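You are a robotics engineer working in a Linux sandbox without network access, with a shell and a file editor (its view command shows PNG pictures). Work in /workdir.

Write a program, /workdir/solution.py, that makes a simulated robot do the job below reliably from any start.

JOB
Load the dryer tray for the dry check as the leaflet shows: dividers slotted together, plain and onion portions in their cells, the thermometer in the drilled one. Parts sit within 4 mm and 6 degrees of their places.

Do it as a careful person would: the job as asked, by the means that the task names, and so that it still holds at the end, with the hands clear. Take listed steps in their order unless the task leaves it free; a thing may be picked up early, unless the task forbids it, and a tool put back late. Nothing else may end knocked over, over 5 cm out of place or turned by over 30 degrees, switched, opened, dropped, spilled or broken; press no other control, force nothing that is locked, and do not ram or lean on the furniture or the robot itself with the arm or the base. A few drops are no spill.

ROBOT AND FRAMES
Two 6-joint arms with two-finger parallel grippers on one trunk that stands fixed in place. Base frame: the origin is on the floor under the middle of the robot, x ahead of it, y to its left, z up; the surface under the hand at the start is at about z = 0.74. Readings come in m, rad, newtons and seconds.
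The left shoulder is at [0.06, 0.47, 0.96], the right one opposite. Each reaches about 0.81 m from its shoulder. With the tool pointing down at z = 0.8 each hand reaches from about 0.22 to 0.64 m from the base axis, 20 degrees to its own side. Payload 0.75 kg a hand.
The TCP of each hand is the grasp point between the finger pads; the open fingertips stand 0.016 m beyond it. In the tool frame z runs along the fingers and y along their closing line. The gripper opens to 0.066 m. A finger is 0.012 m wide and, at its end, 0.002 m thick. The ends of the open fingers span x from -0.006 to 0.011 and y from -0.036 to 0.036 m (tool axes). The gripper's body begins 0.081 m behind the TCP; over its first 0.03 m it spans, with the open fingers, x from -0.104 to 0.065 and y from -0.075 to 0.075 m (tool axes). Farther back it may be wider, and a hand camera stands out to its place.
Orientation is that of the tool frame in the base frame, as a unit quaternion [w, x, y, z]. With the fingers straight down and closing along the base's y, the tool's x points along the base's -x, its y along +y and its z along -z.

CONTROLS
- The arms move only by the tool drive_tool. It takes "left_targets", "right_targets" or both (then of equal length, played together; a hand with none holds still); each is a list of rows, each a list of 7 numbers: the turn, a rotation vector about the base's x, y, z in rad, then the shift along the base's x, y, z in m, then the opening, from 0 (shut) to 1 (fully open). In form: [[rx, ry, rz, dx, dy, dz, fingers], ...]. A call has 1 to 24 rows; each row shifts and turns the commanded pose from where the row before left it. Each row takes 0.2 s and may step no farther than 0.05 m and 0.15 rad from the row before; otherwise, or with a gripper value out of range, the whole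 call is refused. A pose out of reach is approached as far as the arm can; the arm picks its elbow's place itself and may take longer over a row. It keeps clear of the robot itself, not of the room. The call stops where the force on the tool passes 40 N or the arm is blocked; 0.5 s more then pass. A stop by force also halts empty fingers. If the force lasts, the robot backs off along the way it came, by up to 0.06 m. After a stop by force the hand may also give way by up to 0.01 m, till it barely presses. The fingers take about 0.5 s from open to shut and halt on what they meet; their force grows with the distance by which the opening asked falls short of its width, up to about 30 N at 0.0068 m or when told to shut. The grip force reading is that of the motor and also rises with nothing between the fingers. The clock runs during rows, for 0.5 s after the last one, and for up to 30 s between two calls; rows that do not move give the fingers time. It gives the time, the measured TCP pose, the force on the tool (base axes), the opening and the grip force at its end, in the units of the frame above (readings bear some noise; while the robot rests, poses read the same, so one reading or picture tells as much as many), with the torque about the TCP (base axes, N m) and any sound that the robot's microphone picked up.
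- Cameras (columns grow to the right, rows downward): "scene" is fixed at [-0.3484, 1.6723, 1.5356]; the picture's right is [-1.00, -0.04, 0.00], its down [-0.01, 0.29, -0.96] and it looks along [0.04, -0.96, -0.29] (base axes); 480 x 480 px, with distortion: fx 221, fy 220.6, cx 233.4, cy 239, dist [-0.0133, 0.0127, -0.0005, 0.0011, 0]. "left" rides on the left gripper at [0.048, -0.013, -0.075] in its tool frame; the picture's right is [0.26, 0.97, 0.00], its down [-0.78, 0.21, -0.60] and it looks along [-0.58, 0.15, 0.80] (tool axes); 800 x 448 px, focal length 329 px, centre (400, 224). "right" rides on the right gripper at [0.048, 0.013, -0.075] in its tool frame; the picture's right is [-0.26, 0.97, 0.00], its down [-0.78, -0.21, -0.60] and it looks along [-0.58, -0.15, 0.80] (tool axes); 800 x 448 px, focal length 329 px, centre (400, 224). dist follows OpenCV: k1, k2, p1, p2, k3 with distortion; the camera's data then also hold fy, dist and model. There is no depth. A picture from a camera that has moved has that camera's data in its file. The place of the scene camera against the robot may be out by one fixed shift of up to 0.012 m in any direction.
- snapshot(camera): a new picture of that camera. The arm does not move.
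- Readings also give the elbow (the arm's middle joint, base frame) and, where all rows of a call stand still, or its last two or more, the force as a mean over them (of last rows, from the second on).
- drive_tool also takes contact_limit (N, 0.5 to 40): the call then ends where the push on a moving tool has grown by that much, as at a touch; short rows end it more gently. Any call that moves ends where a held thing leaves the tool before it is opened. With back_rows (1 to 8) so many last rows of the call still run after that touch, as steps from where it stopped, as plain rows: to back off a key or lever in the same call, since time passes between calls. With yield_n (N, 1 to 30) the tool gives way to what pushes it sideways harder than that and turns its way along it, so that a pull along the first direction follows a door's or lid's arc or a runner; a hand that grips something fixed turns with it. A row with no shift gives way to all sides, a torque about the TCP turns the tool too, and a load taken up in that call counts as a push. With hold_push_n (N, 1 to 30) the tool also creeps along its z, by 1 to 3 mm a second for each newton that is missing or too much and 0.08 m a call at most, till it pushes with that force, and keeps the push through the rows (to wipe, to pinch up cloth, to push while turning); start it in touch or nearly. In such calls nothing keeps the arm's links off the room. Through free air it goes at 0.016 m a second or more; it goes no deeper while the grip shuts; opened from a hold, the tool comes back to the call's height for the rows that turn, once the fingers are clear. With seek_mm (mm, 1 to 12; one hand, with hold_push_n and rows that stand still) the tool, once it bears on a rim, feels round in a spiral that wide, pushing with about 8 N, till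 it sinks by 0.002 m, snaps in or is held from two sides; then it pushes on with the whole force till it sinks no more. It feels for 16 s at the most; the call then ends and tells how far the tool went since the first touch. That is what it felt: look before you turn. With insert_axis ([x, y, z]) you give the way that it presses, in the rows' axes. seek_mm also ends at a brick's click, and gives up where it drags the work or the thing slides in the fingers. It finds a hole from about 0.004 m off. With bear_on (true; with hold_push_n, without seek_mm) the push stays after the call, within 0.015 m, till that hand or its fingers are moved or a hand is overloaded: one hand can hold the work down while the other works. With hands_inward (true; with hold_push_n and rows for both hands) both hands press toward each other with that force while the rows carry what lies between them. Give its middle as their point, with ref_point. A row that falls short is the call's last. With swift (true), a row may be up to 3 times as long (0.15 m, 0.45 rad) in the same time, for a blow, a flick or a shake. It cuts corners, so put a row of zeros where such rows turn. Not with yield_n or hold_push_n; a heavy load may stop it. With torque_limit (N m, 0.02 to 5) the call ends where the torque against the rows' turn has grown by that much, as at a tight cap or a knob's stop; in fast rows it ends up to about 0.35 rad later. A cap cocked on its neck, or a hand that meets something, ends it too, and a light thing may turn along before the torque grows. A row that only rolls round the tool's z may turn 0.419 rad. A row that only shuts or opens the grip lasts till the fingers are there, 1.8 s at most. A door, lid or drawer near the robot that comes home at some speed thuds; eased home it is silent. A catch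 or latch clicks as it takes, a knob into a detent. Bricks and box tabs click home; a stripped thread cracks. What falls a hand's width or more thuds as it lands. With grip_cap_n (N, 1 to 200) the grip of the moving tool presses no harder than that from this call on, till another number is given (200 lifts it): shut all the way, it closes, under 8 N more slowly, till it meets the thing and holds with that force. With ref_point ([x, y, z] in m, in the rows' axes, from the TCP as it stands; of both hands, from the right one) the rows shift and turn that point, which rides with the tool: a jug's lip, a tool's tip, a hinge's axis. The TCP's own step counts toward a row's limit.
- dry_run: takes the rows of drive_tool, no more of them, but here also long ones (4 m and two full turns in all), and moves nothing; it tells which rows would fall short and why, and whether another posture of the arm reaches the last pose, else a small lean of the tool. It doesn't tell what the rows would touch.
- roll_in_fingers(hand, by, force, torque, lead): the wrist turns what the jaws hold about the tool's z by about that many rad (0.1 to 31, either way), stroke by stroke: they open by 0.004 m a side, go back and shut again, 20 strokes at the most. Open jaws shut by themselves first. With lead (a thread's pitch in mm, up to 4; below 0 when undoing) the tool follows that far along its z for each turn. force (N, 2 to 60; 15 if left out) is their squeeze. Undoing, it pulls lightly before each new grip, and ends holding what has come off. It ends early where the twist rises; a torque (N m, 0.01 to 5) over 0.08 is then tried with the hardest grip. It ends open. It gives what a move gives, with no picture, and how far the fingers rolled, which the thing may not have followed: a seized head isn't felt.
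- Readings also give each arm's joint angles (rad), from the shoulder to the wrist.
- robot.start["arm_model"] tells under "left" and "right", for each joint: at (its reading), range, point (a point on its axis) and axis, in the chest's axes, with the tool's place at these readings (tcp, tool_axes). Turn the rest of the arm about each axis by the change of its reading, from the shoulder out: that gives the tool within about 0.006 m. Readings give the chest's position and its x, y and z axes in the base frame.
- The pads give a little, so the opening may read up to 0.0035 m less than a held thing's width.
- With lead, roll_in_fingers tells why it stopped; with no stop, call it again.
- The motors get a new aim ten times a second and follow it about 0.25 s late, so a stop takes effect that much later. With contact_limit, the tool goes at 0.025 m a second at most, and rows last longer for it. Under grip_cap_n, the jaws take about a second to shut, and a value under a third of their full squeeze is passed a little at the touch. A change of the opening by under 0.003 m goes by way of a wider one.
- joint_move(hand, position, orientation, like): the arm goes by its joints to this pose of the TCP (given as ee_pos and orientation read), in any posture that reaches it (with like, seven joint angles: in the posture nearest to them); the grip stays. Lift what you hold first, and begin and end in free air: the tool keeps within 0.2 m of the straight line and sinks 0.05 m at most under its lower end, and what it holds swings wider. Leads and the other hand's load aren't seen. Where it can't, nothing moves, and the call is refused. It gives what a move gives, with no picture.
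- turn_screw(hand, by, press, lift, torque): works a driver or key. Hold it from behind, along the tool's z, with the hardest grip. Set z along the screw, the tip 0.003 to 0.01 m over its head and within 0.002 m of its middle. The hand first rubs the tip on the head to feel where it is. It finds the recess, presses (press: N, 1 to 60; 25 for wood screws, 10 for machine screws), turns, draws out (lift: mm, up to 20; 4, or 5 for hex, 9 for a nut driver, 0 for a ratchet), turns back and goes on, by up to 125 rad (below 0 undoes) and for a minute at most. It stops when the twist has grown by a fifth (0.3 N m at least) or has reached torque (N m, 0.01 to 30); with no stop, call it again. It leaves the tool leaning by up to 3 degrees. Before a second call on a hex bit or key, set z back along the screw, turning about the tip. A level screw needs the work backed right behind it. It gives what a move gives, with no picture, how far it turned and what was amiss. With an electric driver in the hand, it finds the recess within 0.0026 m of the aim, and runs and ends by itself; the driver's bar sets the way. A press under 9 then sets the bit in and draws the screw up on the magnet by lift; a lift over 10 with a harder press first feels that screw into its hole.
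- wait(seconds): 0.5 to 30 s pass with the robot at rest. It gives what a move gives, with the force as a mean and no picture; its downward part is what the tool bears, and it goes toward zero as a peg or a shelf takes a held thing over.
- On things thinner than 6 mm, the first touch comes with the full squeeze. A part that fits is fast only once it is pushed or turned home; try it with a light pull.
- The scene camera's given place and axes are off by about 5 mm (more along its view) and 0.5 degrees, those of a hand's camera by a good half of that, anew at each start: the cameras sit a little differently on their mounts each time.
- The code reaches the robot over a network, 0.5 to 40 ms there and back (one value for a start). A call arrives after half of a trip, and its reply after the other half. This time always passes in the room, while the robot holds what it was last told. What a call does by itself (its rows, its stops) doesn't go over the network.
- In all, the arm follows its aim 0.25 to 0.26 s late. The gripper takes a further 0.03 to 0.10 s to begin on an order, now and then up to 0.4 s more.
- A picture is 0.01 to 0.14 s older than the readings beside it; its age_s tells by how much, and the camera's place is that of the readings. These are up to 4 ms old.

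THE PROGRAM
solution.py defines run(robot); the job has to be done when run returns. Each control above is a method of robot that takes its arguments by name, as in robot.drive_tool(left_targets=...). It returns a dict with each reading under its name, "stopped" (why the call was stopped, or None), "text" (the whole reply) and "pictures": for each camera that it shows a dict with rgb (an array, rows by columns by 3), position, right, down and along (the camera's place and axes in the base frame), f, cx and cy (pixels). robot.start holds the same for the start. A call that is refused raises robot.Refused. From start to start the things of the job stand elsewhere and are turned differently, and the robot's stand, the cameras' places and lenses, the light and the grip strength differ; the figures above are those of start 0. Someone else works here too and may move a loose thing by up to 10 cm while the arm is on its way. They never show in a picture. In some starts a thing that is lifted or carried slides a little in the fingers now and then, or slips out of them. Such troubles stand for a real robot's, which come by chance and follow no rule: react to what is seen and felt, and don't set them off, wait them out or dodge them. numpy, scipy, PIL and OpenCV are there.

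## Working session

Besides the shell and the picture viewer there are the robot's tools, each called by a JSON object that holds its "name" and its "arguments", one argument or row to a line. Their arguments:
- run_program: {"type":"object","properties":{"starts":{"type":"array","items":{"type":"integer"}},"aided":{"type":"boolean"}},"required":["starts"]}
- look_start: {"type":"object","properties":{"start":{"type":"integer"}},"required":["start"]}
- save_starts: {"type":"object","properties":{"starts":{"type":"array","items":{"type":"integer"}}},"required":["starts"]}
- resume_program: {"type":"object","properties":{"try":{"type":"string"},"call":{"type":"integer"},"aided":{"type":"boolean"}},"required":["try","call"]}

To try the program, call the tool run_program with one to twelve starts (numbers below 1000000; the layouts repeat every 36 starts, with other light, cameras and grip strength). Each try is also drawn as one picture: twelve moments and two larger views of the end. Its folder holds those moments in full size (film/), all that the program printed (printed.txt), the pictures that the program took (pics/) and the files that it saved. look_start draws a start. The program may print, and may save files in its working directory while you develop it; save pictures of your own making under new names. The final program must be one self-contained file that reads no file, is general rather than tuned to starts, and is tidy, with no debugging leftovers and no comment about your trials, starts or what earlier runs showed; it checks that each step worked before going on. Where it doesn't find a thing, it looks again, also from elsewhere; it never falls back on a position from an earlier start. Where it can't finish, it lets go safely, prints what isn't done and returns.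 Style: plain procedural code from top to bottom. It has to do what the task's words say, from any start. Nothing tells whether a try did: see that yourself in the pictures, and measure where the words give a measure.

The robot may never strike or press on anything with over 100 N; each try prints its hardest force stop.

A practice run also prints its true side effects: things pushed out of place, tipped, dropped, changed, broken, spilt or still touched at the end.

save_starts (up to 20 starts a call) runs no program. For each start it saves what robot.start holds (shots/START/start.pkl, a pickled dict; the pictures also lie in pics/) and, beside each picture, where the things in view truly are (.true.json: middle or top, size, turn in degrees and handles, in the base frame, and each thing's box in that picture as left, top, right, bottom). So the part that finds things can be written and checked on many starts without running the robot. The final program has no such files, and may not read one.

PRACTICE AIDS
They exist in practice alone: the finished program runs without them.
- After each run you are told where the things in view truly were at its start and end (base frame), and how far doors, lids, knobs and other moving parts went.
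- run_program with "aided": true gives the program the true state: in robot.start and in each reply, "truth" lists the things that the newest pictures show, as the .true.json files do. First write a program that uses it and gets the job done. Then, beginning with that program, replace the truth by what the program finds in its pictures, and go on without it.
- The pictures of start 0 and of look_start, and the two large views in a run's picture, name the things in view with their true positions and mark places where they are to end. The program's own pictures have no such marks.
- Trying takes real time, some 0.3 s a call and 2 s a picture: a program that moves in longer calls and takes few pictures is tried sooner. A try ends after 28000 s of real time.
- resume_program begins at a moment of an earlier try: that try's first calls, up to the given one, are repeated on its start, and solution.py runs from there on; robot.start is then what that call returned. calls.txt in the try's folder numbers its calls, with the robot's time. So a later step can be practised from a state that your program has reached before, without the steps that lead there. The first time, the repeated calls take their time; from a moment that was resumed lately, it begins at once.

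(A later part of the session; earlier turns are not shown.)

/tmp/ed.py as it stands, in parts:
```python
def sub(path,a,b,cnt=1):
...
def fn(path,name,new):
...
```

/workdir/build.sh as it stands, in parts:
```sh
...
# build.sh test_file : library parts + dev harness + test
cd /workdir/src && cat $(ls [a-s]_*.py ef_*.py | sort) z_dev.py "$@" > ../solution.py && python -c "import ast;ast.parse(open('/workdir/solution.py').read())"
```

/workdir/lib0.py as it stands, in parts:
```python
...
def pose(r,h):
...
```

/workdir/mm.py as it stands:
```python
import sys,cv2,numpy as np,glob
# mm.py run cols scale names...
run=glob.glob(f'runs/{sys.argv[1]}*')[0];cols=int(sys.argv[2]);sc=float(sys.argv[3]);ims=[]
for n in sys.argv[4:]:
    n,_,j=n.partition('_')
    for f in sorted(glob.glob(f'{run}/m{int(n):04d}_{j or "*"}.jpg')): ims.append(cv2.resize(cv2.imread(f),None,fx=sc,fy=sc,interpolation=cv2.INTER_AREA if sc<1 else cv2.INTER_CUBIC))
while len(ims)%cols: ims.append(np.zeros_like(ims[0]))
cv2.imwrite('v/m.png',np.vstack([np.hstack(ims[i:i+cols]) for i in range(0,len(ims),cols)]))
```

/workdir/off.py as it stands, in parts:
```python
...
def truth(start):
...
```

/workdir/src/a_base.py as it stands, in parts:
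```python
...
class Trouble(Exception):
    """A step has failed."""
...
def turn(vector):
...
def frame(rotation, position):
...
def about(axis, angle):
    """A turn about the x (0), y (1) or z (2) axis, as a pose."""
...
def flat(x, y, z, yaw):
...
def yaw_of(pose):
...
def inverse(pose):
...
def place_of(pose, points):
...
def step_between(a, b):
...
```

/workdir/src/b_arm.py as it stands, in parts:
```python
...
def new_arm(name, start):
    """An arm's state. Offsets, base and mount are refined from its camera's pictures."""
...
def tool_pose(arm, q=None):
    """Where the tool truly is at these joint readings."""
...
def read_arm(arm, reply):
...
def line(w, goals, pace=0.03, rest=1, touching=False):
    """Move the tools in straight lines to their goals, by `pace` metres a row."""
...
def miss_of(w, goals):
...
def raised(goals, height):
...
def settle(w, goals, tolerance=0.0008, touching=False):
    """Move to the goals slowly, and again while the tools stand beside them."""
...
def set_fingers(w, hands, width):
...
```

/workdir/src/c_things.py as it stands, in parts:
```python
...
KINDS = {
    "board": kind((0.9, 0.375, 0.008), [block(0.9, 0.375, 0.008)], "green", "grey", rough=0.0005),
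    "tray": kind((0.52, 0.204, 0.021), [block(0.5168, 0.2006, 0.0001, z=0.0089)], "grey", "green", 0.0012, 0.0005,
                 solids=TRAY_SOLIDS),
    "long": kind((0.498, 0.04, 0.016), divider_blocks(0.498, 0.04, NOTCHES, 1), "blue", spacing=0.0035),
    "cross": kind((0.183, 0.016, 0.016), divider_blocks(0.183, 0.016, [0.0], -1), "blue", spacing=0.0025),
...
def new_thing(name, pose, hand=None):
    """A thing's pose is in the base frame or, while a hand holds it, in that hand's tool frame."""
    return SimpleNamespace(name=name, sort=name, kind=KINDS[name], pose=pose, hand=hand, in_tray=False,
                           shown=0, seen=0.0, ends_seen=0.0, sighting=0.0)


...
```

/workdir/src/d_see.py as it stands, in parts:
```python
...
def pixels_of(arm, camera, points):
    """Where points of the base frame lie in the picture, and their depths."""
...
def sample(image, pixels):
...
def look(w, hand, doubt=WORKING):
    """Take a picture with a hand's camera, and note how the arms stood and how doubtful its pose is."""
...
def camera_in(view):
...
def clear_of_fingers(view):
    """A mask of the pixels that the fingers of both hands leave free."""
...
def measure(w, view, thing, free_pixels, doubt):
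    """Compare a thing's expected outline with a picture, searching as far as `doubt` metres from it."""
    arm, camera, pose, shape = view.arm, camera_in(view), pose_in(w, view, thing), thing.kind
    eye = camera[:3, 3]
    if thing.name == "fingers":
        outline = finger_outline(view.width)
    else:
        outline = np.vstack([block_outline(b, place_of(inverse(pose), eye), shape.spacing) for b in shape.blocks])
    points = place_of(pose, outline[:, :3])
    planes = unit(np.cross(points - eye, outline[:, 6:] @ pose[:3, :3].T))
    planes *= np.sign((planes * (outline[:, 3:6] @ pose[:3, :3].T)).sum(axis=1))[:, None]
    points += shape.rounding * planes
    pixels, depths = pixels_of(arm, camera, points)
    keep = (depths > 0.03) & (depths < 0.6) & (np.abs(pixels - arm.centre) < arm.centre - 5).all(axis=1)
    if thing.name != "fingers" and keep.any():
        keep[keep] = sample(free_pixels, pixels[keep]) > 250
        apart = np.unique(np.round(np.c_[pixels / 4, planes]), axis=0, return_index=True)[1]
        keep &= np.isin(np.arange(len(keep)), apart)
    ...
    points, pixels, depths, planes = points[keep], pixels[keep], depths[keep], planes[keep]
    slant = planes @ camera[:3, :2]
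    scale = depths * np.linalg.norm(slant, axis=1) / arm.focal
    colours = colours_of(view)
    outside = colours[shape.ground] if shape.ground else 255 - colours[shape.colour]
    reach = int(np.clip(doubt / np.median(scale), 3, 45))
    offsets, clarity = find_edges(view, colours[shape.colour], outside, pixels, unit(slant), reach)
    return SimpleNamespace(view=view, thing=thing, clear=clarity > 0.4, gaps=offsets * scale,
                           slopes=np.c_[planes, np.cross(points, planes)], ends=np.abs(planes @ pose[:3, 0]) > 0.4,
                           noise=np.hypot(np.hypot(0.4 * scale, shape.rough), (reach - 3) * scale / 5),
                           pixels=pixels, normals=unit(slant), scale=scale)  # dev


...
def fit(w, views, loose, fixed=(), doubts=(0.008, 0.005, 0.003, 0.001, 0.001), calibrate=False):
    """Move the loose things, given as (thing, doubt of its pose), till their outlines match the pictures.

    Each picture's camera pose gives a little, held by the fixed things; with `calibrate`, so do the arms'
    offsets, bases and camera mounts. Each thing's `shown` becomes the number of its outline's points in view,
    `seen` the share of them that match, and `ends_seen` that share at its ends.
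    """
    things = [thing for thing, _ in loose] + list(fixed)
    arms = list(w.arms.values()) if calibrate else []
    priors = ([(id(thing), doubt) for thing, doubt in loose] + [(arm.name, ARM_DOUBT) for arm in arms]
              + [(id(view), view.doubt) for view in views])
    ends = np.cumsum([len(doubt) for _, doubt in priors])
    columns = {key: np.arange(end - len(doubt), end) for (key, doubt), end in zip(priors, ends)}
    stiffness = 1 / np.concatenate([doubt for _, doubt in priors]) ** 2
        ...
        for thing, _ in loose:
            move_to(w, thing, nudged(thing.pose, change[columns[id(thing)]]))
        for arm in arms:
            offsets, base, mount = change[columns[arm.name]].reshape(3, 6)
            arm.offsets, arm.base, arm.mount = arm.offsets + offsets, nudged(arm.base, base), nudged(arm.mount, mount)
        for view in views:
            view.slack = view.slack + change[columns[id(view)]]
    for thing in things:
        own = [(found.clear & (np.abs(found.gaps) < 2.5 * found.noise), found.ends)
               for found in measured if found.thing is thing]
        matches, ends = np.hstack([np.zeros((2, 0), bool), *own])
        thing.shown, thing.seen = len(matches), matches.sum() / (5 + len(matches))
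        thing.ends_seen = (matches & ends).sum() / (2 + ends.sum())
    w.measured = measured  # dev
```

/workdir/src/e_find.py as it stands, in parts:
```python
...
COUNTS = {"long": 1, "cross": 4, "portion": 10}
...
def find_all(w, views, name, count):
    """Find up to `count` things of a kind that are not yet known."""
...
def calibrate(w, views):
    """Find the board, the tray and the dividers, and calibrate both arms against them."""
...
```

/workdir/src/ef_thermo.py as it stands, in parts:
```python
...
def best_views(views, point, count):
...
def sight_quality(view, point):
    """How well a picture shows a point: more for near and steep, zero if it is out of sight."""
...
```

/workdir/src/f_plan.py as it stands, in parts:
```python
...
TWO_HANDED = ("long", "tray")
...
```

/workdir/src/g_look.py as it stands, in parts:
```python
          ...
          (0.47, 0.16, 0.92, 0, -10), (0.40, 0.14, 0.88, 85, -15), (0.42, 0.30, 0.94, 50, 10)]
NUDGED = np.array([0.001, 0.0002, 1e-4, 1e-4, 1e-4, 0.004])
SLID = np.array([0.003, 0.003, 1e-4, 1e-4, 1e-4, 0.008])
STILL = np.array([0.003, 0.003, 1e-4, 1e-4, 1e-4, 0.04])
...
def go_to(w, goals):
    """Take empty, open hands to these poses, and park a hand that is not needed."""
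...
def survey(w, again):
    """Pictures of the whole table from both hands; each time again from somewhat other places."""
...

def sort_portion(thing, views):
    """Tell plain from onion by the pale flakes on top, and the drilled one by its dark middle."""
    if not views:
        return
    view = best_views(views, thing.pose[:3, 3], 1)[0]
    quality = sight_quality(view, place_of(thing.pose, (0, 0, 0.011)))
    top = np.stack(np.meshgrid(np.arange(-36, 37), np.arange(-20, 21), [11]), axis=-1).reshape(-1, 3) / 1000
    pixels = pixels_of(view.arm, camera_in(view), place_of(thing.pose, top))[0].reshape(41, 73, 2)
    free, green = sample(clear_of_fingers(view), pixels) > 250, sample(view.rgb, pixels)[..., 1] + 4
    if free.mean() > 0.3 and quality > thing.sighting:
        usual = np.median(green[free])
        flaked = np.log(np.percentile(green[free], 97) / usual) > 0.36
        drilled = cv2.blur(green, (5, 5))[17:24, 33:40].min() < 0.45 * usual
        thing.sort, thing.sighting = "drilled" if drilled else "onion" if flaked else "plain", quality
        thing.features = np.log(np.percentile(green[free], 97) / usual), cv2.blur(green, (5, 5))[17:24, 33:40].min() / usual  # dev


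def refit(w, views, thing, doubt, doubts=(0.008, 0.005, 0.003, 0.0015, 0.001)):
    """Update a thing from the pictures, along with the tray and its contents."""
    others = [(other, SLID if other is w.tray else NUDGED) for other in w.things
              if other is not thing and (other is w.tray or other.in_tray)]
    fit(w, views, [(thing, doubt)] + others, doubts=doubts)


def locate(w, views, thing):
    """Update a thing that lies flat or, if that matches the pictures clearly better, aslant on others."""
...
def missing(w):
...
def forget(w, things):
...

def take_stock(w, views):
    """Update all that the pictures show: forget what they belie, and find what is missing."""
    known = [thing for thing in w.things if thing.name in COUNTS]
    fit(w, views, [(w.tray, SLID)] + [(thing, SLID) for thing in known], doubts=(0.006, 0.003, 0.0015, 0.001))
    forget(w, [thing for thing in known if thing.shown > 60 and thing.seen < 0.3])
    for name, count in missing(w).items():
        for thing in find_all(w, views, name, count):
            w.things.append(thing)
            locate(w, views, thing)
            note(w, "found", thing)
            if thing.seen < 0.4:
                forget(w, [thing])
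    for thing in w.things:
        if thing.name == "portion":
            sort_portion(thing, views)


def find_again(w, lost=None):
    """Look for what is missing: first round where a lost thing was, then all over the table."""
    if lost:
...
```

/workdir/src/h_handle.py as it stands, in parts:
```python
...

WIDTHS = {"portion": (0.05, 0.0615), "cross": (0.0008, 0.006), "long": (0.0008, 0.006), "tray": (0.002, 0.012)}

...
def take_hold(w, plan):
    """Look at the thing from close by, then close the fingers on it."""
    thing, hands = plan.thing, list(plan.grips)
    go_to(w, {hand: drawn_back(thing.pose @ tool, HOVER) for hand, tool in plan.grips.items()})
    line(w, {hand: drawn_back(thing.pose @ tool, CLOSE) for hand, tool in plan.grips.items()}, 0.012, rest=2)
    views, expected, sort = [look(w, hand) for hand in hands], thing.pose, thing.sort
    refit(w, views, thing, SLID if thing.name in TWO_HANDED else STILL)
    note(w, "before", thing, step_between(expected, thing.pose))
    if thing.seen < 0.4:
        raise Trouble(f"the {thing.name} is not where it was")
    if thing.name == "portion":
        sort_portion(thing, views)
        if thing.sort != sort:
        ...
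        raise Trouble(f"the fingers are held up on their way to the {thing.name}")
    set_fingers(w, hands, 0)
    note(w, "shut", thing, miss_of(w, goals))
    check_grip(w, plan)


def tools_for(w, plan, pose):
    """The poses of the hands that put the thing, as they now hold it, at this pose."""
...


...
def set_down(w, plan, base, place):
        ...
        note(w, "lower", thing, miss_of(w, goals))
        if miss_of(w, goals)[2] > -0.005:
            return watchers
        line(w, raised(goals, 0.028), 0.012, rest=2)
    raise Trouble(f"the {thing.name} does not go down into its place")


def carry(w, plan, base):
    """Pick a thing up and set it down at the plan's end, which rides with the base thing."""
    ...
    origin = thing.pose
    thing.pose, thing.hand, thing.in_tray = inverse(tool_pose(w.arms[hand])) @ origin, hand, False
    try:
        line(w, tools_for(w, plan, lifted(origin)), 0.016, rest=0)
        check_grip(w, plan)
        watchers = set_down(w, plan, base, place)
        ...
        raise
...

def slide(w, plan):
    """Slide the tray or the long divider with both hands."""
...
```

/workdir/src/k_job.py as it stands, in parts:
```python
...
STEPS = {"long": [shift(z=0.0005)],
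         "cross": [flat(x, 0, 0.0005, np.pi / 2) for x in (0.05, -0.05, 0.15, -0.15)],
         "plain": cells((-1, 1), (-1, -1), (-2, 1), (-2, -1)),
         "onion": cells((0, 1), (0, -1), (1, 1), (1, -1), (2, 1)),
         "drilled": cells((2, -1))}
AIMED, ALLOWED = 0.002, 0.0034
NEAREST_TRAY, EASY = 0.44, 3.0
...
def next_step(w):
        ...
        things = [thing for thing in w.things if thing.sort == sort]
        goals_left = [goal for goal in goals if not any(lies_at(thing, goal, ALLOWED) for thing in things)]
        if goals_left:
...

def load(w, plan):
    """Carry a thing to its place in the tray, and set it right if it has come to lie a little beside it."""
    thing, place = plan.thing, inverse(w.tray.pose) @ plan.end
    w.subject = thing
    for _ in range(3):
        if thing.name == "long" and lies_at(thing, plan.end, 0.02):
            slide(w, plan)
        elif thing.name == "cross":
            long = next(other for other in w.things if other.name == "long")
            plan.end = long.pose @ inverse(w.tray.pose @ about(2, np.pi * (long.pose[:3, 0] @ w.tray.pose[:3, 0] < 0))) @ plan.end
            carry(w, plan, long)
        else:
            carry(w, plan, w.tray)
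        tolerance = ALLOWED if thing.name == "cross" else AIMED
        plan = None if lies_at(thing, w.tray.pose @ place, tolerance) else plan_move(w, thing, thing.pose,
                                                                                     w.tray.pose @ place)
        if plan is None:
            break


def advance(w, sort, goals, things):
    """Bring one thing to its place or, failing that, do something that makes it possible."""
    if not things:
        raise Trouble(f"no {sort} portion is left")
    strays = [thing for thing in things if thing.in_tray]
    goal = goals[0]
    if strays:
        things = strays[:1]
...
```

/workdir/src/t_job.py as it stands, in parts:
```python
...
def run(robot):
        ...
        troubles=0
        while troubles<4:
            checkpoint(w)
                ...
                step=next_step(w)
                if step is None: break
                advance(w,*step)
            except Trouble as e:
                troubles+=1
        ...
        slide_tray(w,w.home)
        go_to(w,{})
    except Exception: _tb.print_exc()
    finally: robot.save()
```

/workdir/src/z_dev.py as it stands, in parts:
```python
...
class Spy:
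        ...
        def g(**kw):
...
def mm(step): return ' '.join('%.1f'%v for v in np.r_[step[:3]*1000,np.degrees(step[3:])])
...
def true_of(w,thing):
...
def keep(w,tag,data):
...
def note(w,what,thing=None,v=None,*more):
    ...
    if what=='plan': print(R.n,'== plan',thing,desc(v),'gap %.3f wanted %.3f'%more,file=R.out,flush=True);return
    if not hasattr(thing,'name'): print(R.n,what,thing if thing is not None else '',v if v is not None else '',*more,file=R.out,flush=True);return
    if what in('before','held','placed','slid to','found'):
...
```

```bash
cd /workdir && cat > sv.py <<'EOF'
# offline survey of a run -> cached calibrated world
import pickle,glob,os,sys,numpy as np,cv2,solution as S,off
from types import SimpleNamespace as NS
def views_of(run,first=0,count=20,w=None):
    d=glob.glob(f'runs/{run}*')[0];L=pickle.load(open(d+'/log.pkl','rb'));st=L[0][2]
    pics=sorted((f for f in glob.glob(d+'/pics/*.png') if not os.path.basename(f).startswith('000')),key=lambda f:int(os.path.basename(f).split('_')[0]))
    w=w or NS(arms={h:S.new_arm(h,st) for h in S.HANDS},things=[],surveys=0,subject=None);views=[];k=0
    for i,(name,kw,r) in enumerate(L[1:]):
        if name=='snapshot':
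            if first<=k<first+count:
                assert kw['camera'] in pics[k]
                rep={'pictures':{kw['camera']:{'rgb':cv2.imread(pics[k])[...,::-1]}}}
                w.robot=NS(snapshot=lambda camera:rep);views.append(S.look(w,kw['camera'],S.SURVEYING));views[-1].call=i+1
            k+=1
            if k>=first+count: break
        elif 'left_ee_pos' in r:
            for a in w.arms.values(): S.read_arm(a,r)
    w.robot=None
    return w,views
def world(run,fresh=False):
    f=f'v/w_{run}.pkl'
    if fresh or not os.path.exists(f):
        w,views=views_of(run);S.calibrate(w,views);w.measured=None
        for v in views: v.colours=None
        pickle.dump((w,views),open(f,'wb'))
    w,views=pickle.load(open(f,'rb'))
    for t in w.things: t.kind=S.KINDS[t.name]
    return w,views
RUNS=['010_start0','010_start14','010_start15','010_start17','010_start22','010_start30','014_start1','016_start37','016_start53']
EOF
cat > o14.py <<'EOF'
from sv import *
np.set_printoptions(precision=2,suppress=True,linewidth=200)
rows=pickle.load(open('v/tops.pkl','rb'))
for run in RUNS:
    w,views=world(run);T=off.truth(int(run.split('start')[1]))
    for t in w.things:
        if t.name!='portion': continue
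        x=min((x for x in T if 'portion' in x['name']),key=lambda x:np.linalg.norm(x['centre']-t.pose[:3,3]))
        if np.linalg.norm(x['centre']-t.pose[:3,3])>.02: print('unmatched',run);continue
        for v in views:
            q=S.sight_quality(v,S.place_of(t.pose,(0,0,.011)))
            if q<3: continue
            top=np.stack(np.meshgrid(np.arange(-72,73),np.arange(-40,41),[22]),-1).reshape(-1,3)/2000
            px=S.pixels_of(v.arm,S.camera_in(v),S.place_of(t.pose,top))[0].reshape(81,145,2)
            im=S.sample(v.rgb,px);free=S.sample(S.clear_of_fingers(v),px)>250
            if free.mean()>.6: rows.append((x['name'][:5],q,im*v.arm.gains,free,run))
pickle.dump(rows,open('v/tops2.pkl','wb'));print(len(rows))
EOF
export OMP_NUM_THREADS=1 OPENBLAS_NUM_THREADS=1; time python o14.py; cat > o15.py <<'EOF'
import pickle,numpy as np,cv2
import matplotlib; matplotlib.use('Agg'); import matplotlib.pyplot as P
rows=pickle.load(open('v/tops2.pkl','rb'));F=[]
for k,q,im,free,run in rows:
    im=im[::2,::2]+4;free=free[::2,::2];g=im[...,1]
    hue=np.median(np.log(im[...,2]/g)[free]);red=np.median(np.log(im[...,0]/g)[free])
    loc=np.log(g/cv2.medianBlur(np.uint8(np.clip(g,1,255)),13))
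    hole=cv2.blur(g,(5,5))[17:24,33:40].min()/np.median(g[8:33,24:49])
    F.append((q,hue,red,np.percentile(loc[free],97),hole))
F=np.array(F);K=np.array([r[0] for r in rows])
f,a=P.subplots(1,4,figsize=(16,4.5))
for k,c in(('plain','r'),('onion','g'),('drill','b')):
    m=K==k;a[0].plot(F[m,0],F[m,1],c+'.');a[1].plot(F[m,2],F[m,1],c+'.');a[2].plot(F[m,0],F[m,3],c+'.');a[3].plot(F[m,0],F[m,4],c+'.')
for x,t in zip(a,('hue vs q','hue vs red','flake vs q','hole vs q')): x.set_title(t)
P.tight_layout();P.savefig('v/m.png',dpi=80)
EOF
python o15.py
```

```text
334
real	5m11.713s
user	5m34.371s
sys	0m11.511s
Traceback (most recent call last):
  File "/workdir/o15.py", line 2, in <module>
    import matplotlib; matplotlib.use('Agg'); import matplotlib.pyplot as P
    ^^^^^^^^^^^^^^^^^
ModuleNotFoundError: No module named 'matplotlib'
```

View /workdir/v/m.png

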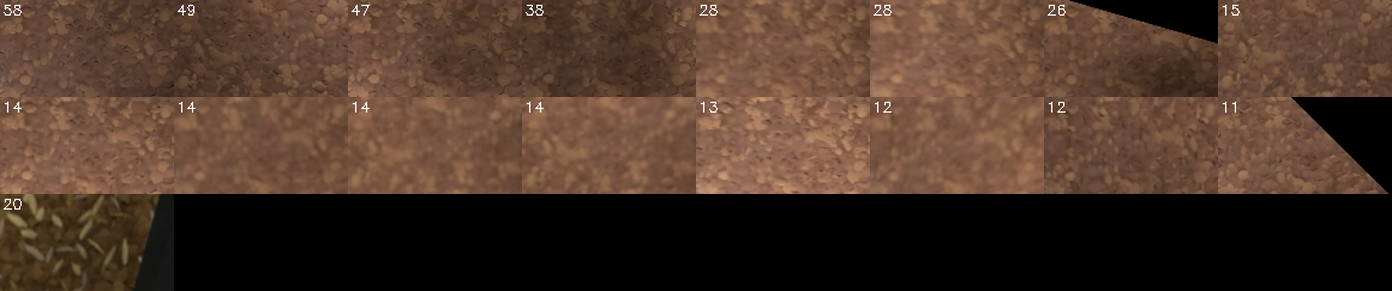

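```bash
cd /workdir && cat > o15.py <<'EOF'
import pickle,numpy as np,cv2
np.set_printoptions(precision=2,suppress=True,linewidth=200)
rows=pickle.load(open('v/tops2.pkl','rb'));F=[]
for k,q,im,free,run in rows:
    im=im[::2,::2]+4;free=free[::2,::2];g=im[...,1]
    hue=np.median(np.log(im[...,2]/g)[free]);red=np.median(np.log(im[...,0]/g)[free])
    loc=np.log(g/cv2.medianBlur(np.uint8(np.clip(g,1,255)),13))
    hole=cv2.blur(g,(5,5))[17:24,33:40].min()/np.median(g[8:33,24:49]) if free[15:26,31:42].all() else np.nan
    F.append((q,hue,red,hue+red,np.percentile(loc[free],97),hole))
F=np.array(F);K=np.array([r[0] for r in rows])
for lo,hi in((3,6),(6,10),(10,20),(20,99)):
  for k in('plain','onion','drill'):
    m=(K==k)&(F[:,0]>=lo)&(F[:,0]<hi)
    if m.any(): print(lo,k,m.sum(),*[n+str(np.nanpercentile(F[m,i+1],[0,50,100])) for i,n in enumerate(('hue','red','sum','flake','hole'))])
EOF
python o15.py
```

```text
3 plain 37 hue[-0.26 -0.24 -0.22] red[0.32 0.33 0.34] sum[0.08 0.09 0.1 ] flake[0.11 0.18 0.23] hole[0.92 0.94 0.96]
3 onion 44 hue[-0.43 -0.4  -0.38] red[0.23 0.25 0.27] sum[-0.17 -0.15 -0.12] flake[0.33 0.54 0.71] hole[0.95 1.02 1.08]
3 drill 13 hue[-0.43 -0.41 -0.38] red[0.25 0.27 0.28] sum[-0.16 -0.15 -0.12] flake[0.35 0.44 0.62] hole[0.1  0.17 0.22]
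6 plain 41 hue[-0.27 -0.25 -0.23] red[0.32 0.33 0.34] sum[0.07 0.09 0.1 ] flake[0.14 0.19 0.23] hole[0.89 0.94 0.97]
6 onion 66 hue[-0.44 -0.42 -0.38] red[0.23 0.26 0.27] sum[-0.19 -0.16 -0.1 ] flake[0.42 0.58 0.72] hole[0.96 1.02 1.08]
6 drill 6 hue[-0.45 -0.42 -0.38] red[0.27 0.27 0.28] sum[-0.17 -0.15 -0.11] flake[0.47 0.52 0.59] hole[0.09 0.11 0.14]
10 plain 46 hue[-0.27 -0.25 -0.22] red[0.31 0.33 0.35] sum[0.07 0.09 0.1 ] flake[0.15 0.21 0.24] hole[0.92 0.94 0.97]
10 onion 57 hue[-0.44 -0.4  -0.38] red[0.24 0.26 0.28] sum[-0.17 -0.15 -0.11] flake[0.5  0.59 0.73] hole[0.97 1.03 1.06]
10 drill 8 hue[-0.43 -0.42 -0.39] red[0.26 0.27 0.28] sum[-0.16 -0.15 -0.12] flake[0.53 0.56 0.69] hole[0.1  0.11 0.13]
20 plain 14 hue[-0.3  -0.24 -0.21] red[0.31 0.32 0.35] sum[0.05 0.09 0.1 ] flake[0.19 0.22 0.24] hole[0.85 0.93 0.98]
20 onion 2 hue[-0.5  -0.45 -0.39] red[0.27 0.27 0.28] sum[-0.23 -0.17 -0.12] flake[0.57 0.59 0.6 ] hole[0.98 0.99 1.  ]
```

```bash
cd /workdir && python mm.py 016_start53 2 0.85 304 322 341 349 361 369 && echo ok
```

```text
ok
```

View /workdir/v/m.png

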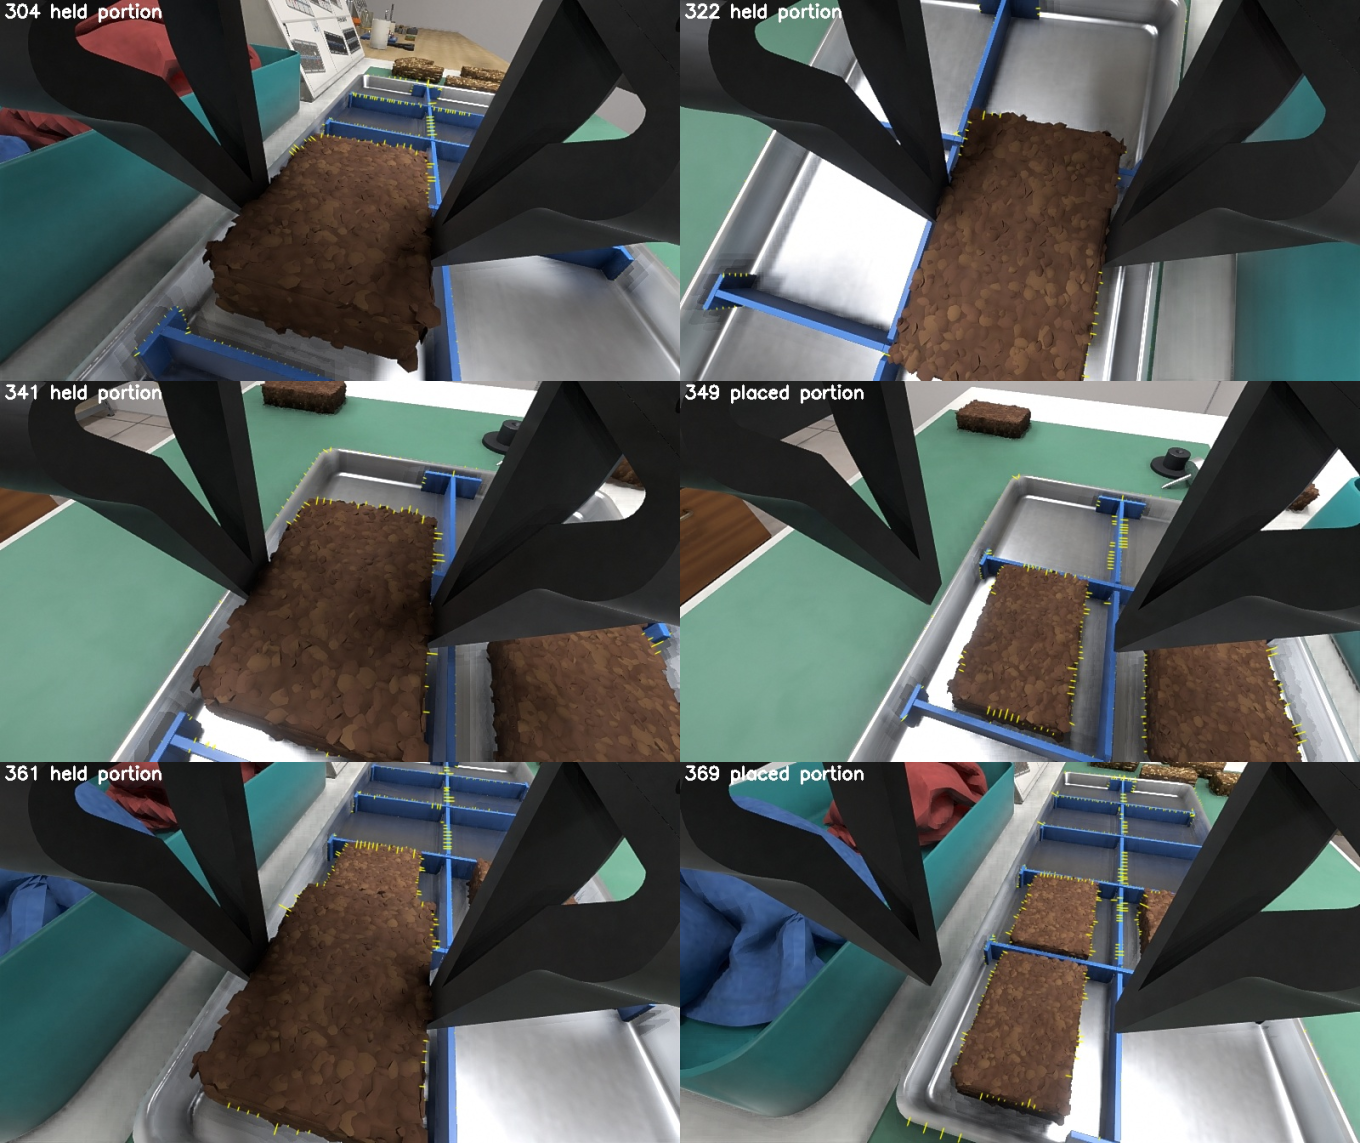

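```bash
cd /workdir && python - <<'EOF'
from ed import *
D='d_see.py'
sub(D,'''    points = place_of(pose, outline[:, :3])
''','''    points, ends = place_of(pose, outline[:, :3]), np.abs(outline[:, 0]) > np.abs(shape.ends) 
''')
sub(D,'np.abs(outline[:, 0]) > np.abs(shape.ends) \n','np.abs(outline[:, 0]) > shape.size[0] / 2 - 0.006\n')
sub(D,'ends=np.abs(planes @ pose[:3, 0]) > 0.4,','ends=ends[keep],')
sub(D,'''        own = [(found.clear & (np.abs(found.gaps) < 2.5 * found.noise), found.ends)
               for found in measured if found.thing is thing]
        matches, ends = np.hstack([np.zeros((2, 0), bool), *own])
        thing.shown, thing.seen = len(matches), matches.sum() / (5 + len(matches))
        thing.ends_seen = (matches & ends).sum() / (2 + ends.sum())
''','''        own = [(found.clear, np.abs(found.gaps) < 2.5 * found.noise, found.ends)
               for found in measured if found.thing is thing]
        clear, near, ends = np.hstack([np.zeros((3, 0), bool), *own])
        thing.shown, thing.seen = len(clear), (clear & near).sum() / (5 + len(clear))
        thing.ends_seen = (2 + (clear & ends).sum()) / (3 + ends.sum())
''')
sub(D,"and `ends_seen` that share at its ends","and `ends_seen` the share that is found at its ends")
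G='g_look.py'
sub(G,'NUDGED = np.array([0.001, 0.0002, 1e-4, 1e-4, 1e-4, 0.004])\n','')
fn(G,'refit','''
def refit(w, views, thing, doubt, doubts=(0.008, 0.005, 0.003, 0.0015, 0.001)):
    """Update a thing from the pictures, and the tray as one piece with its other contents."""
    fit(w, views, [(thing, doubt)] + [(w.tray, SLID)] * (thing is not w.tray),
        [other for other in w.things if other.in_tray and other is not thing], doubts)
''')
fn(G,'sort_portion','''
def sort_portion(thing, views):
    """Tell onion from plain by its yellower brown and its pale flakes, and the drilled one by its dark middle."""
    middle = place_of(thing.pose, (0, 0, 0.011))
    top = np.stack(np.meshgrid(np.arange(-36, 37), np.arange(-20, 21), [11]), axis=-1).reshape(-1, 3) / 1000
    for view in best_views(views, middle, 1):
        pixels = pixels_of(view.arm, camera_in(view), place_of(thing.pose, top))[0].reshape(41, 73, 2)
        free = sample(clear_of_fingers(view), pixels) > 250
        red, green, blue = np.moveaxis((sample(view.rgb, pixels) + 4) * view.arm.gains, 2, 0)
        if free.mean() > 0.5 and free[15:26, 31:42].all() and sight_quality(view, middle) > thing.sighting:
            flakes = np.percentile(np.log(green / cv2.medianBlur(np.uint8(np.clip(green, 1, 255)), 13))[free], 97)
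            yellow = np.median(np.log(green**2 / red / blue)[free])
            hole = cv2.blur(green, (5, 5))[17:24, 33:40].min() / np.median(green[8:33, 24:49])
            thing.sort = "drilled" if hole < 0.5 else "onion" if flakes + 2 * yellow > 0.34 else "plain"
            thing.sighting = sight_quality(view, middle)
            thing.features = flakes + 2 * yellow, hole  # dev
''')
fn(G,'take_stock','''
def take_stock(w, views):
    """Update all that the pictures show well: forget what they belie, and find what is missing."""
    known = [thing for thing in w.things if thing.name in COUNTS]
    well_shown = [max(sight_quality(view, thing.pose[:3, 3]) for view in views) > 4 for thing in known]
    fit(w, views, [(w.tray, SLID)] + [(thing, STILL) for thing, well in zip(known, well_shown) if well],
        [thing for thing, well in zip(known, well_shown) if not well], (0.006, 0.004, 0.0025, 0.0015, 0.001))
    forget(w, [thing for thing in known if thing.shown > 60 and (thing.seen < 0.35 or thing.ends_seen < 0.2)])
    for name, count in missing(w).items():
        for thing in find_all(w, views, name, count):
            w.things.append(thing)
            locate(w, views, thing)
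            note(w, "found", thing)
            if thing.seen < 0.4:
                forget(w, [thing])
    for thing in w.things:
        if thing.name == "portion":
            sort_portion(thing, views)
''')
sub('c_things.py','shown=0, seen=0.0, ends_seen=0.0, sighting=0.0)','shown=0, seen=0.0, ends_seen=0.0, sighting=0.0, handled=0, inspected=True, tolerance=0.003)')
H='h_handle.py'
sub(H,'if thing.seen < 0.4:\n        raise Trouble(f"the {thing.name} is not where it was")','if thing.seen < 0.4 or thing.ends_seen < 0.3:\n        raise Trouble(f"the {thing.name} is not where it was")')
sub(H,'''    set_fingers(w, hands, 0)
''','''    set_fingers(w, hands, 0)
    thing.handled, thing.inspected, thing.tolerance = thing.handled + 1, False, ROUGHLY
''')
sub(H,'WIDTHS = {','ROUGHLY = 0.0045\nWIDTHS = {')
sub(H,'''    thing.pose, thing.hand, thing.in_tray = inverse(tool_pose(w.arms[hand])) @ origin, hand, False
''','''    thing.pose, thing.hand, thing.in_tray = inverse(tool_pose(w.arms[hand])) @ origin, hand, False
    if thing.name not in TWO_HANDED:
        thing.pose = squared(thing.pose)
''')
sub(H,'''def tools_for(w, plan, pose):''','''def squared(held):
    """A pose in the tool's frame after the fingers have centred it and turned its y onto their closing line."""
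    across = held[:3, 1] * np.sign(held[1, 1])
    return frame(turn(np.cross(across, (0, 1, 0))) @ held[:3, :3], held[:3, 3] * (1, 0, 1))


def tools_for(w, plan, pose):''')
sub(H,'''        if miss_of(w, goals)[2] > -0.005:
            return watchers
''','''        miss = miss_of(w, goals)
        if miss[2] > -0.005:
            if np.abs(miss[:2]).max() > 0.0012:
                settle(w, raised(goals, max(-miss[2], 0)), 0.0012, touching=True)
                note(w, "lower again", thing, miss_of(w, goals))
            return watchers
''')
K='k_job.py'
fn(K,'lies_at','''
def lies_at(thing, pose, tolerance=None):
    """Whether a thing lies at a pose, either way round."""
    local, tolerance = inverse(pose) @ thing.pose, tolerance or thing.tolerance
    angle = np.arccos(min(abs(local[0, 0]), 1))
    return (np.linalg.norm(local[:3, 3]) < tolerance and local[2, 2] > 0.995
            and angle < tolerance / (0.15 if thing.name == "long" else 0.045))
''')
sub(K,'lies_at(thing, goal, ALLOWED)','lies_at(thing, goal)',0)
sub(K,'AIMED, ALLOWED = 0.002, 0.0034','AIMED, ALLOWED = {"long": 0.0016, "cross": 0.0026, "portion": 0.0026}, 0.0037')
fn(K,'load','''
def load(w, plan):
    """Take a thing to its place in the tray. A cross divider goes by the notch that the long one has there."""
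    thing = w.subject = plan.thing
    if thing.name == "long" and lies_at(thing, plan.end, 0.02):
        slide(w, plan)
    elif thing.name == "cross":
        long = next(other for other in w.things if other.name == "long")
        level = w.tray.pose @ about(2, np.pi * (long.pose[:3, 0] @ w.tray.pose[:3, 0] < 0)) @ STEPS["long"][0]
        plan.end = long.pose @ inverse(level) @ plan.end
        carry(w, plan, long)
    else:
        carry(w, plan, w.tray)


def inspect(w):
    """Measure all that lies in the tray. What was set down since the last time has to lie close to its place."""
    w.subject = None
    views = survey(w, 0)
    take_stock(w, views)
    for thing in w.things:
        if thing.name in COUNTS:
            thing.tolerance = ALLOWED if thing.inspected else min(AIMED[thing.name] + 0.0003 * thing.handled, ALLOWED)
        thing.inspected = True
    note(w, "inspect", views)
    find_again(w)
''')
sub('z_dev.py',"    if not hasattr(thing,'name')","""    if what=='inspect':
        keep(w,'inspect',(w.tray,[SimpleNamespace(**{**v.__dict__,'colours':None}) for v in thing],R.truth));print(R.n,'inspect tray-home',mm(step_between(w.home,w.tray.pose)),'%.2f'%w.tray.seen,file=R.out)
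        tr=true_of(w,w.tray)
        for t in w.things:
            if t.in_tray and t.sort in STEPS:
                b=inverse(w.tray.pose)@t.pose;g=min(STEPS[t.sort],key=lambda g:np.linalg.norm(g[:3,3]-b[:3,3]));x=true_of(w,t);s=''
                if x and tr and np.linalg.norm(np.array(x['centre'])-t.pose[:3,3])<.02: s='true '+mm((inverse(flat(*tr['centre'],np.radians(tr['yaw'])))@flat(*x['centre'],0))[:3,3]-g[:3,3])
                print('  ',t.sort,mm(g[:2,3]),'off',mm(b[:3,3]-g[:3,3]),'y%.1f'%((np.degrees(yaw_of(b)-yaw_of(g))+90)%180-90),'%.2f/%.2f'%(t.seen,t.ends_seen),'ok' if lies_at(t,w.tray.pose@g) else 'BAD',s,file=R.out,flush=True)
        return
    if not hasattr(thing,'name')""")
sub('t_job.py','''                if step is None: break
                advance(w,*step)
''','''                fresh={t.name for t in w.things if not t.inspected and t.in_tray}
                if fresh and step is None or fresh-{'portion'} and step[0] not in COUNTS: inspect(w)
                elif step is None: break
                else: advance(w,*step)
''')
sub('t_job.py','''        go_to(w,{})
''','''        inspect(w)
        go_to(w,{})
''')
sub('t_job.py','troubles<4','troubles<6')
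EOF
./build.sh t_job.py; python -c "import solution"
```

```text
(no output)
```

{"name": "run_program", "arguments": {
  "starts": [37,53],
  "aided": true
}}

```text
start 37: the program ran to its end; ended at 583 s after 361 calls; force stops 0; side effects: none; picture: runs/017_start37/film.png
truly, at the start (base frame, m): dryer tray middle [0.579, 0.02, 0.758], turned -90.0 degrees; long divider middle [0.431, 0.02, 0.756], turned -90.0 degrees; cross divider middle [0.348, 0.135, 0.756], turned -90.0 degrees; cross divider middle [0.348, -0.095, 0.756], turned -90.0 degrees; cross divider middle [0.388, 0.135, 0.756], turned -90.0 degrees; cross divider middle [0.388, -0.095, 0.756], turned -90.0 degrees; plain beef portion middle [0.331, 0.331, 0.759], turned -86.0 degrees; plain beef portion middle [0.406, 0.425, 0.759], turned -3.0 degrees; plain beef portion middle [0.449, 0.54, 0.751], turned -1.0 degrees; plain beef portion middle [0.565, 0.509, 0.755], turned -69.0 degrees; onion beef portion middle [0.386, -0.295, 0.759], turned 3.0 degrees; onion beef portion middle [0.345, -0.452, 0.756], turned -74.0 degrees; onion beef portion middle [0.448, -0.507, 0.751], turned -105.0 degrees; onion beef portion middle [0.507, -0.36, 0.759], turned 99.0 degrees; onion beef portion middle [0.626, -0.295, 0.759], turned 3.0 degrees; drilled onion portion middle [0.623, -0.424, 0.759], turned -178.0 degrees
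truly, at the end (base frame, m): dryer tray middle [0.578, 0.021, 0.758], turned -90.0 degrees; long divider middle [0.578, 0.022, 0.759], turned -90.0 degrees; cross divider middle [0.578, 0.169, 0.759], turned 179.0 degrees; cross divider middle [0.578, -0.125, 0.759], turned -180.0 degrees; cross divider middle [0.578, -0.027, 0.759], turned 180.0 degrees; plain beef portion middle [0.331, 0.331, 0.759], turned -86.0 degrees; plain beef portion middle [0.406, 0.425, 0.759], turned -3.0 degrees; plain beef portion middle [0.449, 0.54, 0.751], turned -1.0 degrees; plain beef portion middle [0.565, 0.509, 0.755], turned -69.0 degrees; onion beef portion middle [0.386, -0.295, 0.759], turned 3.0 degrees; onion beef portion middle [0.345, -0.452, 0.756], turned -74.0 degrees; onion beef portion middle [0.448, -0.507, 0.751], turned -105.0 degrees; onion beef portion middle [0.507, -0.36, 0.759], turned 99.0 degrees; onion beef portion middle [0.626, -0.295, 0.759], turned 3.0 degrees; drilled onion portion middle [0.623, -0.424, 0.759], turned -178.0 degrees; thermometer stand middle [0.636, 0.38, 0.758], turned -90.0 degrees
69 TROUBLE the cross is not where it was
215 TROUBLE the fingers are held up on their way to the cross
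304 TROUBLE the cross does not go down into its place
313 TROUBLE no cross portion is left
313 TROUBLE no cross portion is left
313 TROUBLE no cross portion is left
calls 361 pictures 131 real s 603 cpu 144

start 53: the program ran to its end; ended at 1153 s after 736 calls; force stops 0; side effects: none; picture: runs/017_start53/film.png
truly, at the start (base frame, m): dryer tray middle [0.528, 0.027, 0.758], turned -90.0 degrees; long divider middle [0.38, 0.027, 0.756], turned -90.0 degrees; cross divider middle [0.298, 0.143, 0.756], turned -90.0 degrees; cross divider middle [0.297, -0.087, 0.756], turned -90.0 degrees; cross divider middle [0.338, 0.142, 0.756], turned -90.0 degrees; cross divider middle [0.337, -0.088, 0.756], turned -90.0 degrees; plain beef portion middle [0.462, 0.41, 0.759], turned -74.0 degrees; plain beef portion middle [0.357, 0.432, 0.759], turned -3.0 degrees; plain beef portion middle [0.672, 0.38, 0.756], turned -6.0 degrees; plain beef portion middle [0.444, 0.544, 0.751], turned -35.0 degrees; onion beef portion middle [0.334, -0.288, 0.759], turned 3.0 degrees; onion beef portion middle [0.548, -0.492, 0.751], turned 63.0 degrees; onion beef portion middle [0.454, -0.288, 0.759], turned -5.0 degrees; onion beef portion middle [0.541, -0.374, 0.759], turned -9.0 degrees; onion beef portion middle [0.39, -0.378, 0.759], turned -20.0 degrees; drilled onion portion middle [0.399, -0.482, 0.751], turned -175.0 degrees
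truly, at the end (base frame, m): dryer tray middle [0.529, 0.028, 0.758], turned -90.0 degrees; long divider middle [0.532, 0.03, 0.759], turned -91.0 degrees; cross divider middle [0.528, 0.178, 0.766], turned -179.0 degrees; cross divider middle [0.53, -0.117, 0.759], turned 179.0 degrees; cross divider middle [0.531, -0.019, 0.759], turned 178.0 degrees; plain beef portion middle [0.462, 0.41, 0.759], turned -74.0 degrees; plain beef portion middle [0.357, 0.432, 0.759], turned -3.0 degrees; plain beef portion middle [0.672, 0.38, 0.756], turned -6.0 degrees; plain beef portion middle [0.444, 0.544, 0.751], turned -35.0 degrees; onion beef portion middle [0.334, -0.288, 0.759], turned 3.0 degrees; onion beef portion middle [0.548, -0.492, 0.751], turned 63.0 degrees; onion beef portion middle [0.454, -0.288, 0.759], turned -5.0 degrees; onion beef portion middle [0.541, -0.374, 0.759], turned -9.0 degrees; onion beef portion middle [0.39, -0.378, 0.759], turned -20.0 degrees; drilled onion portion middle [0.399, -0.482, 0.751], turned -175.0 degrees; thermometer stand middle [0.587, 0.386, 0.758], turned -90.0 degrees
327 TROUBLE cannot find every cross
412 TROUBLE the cross does not go down into its place
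456 TROUBLE the cross is not where it was
504 TROUBLE the cross does not go down into its place
586 TROUBLE the cross does not go down into its place
680 TROUBLE the fingers are held up on their way to the cross
calls 736 pictures 268 real s 1221 cpu 289
```

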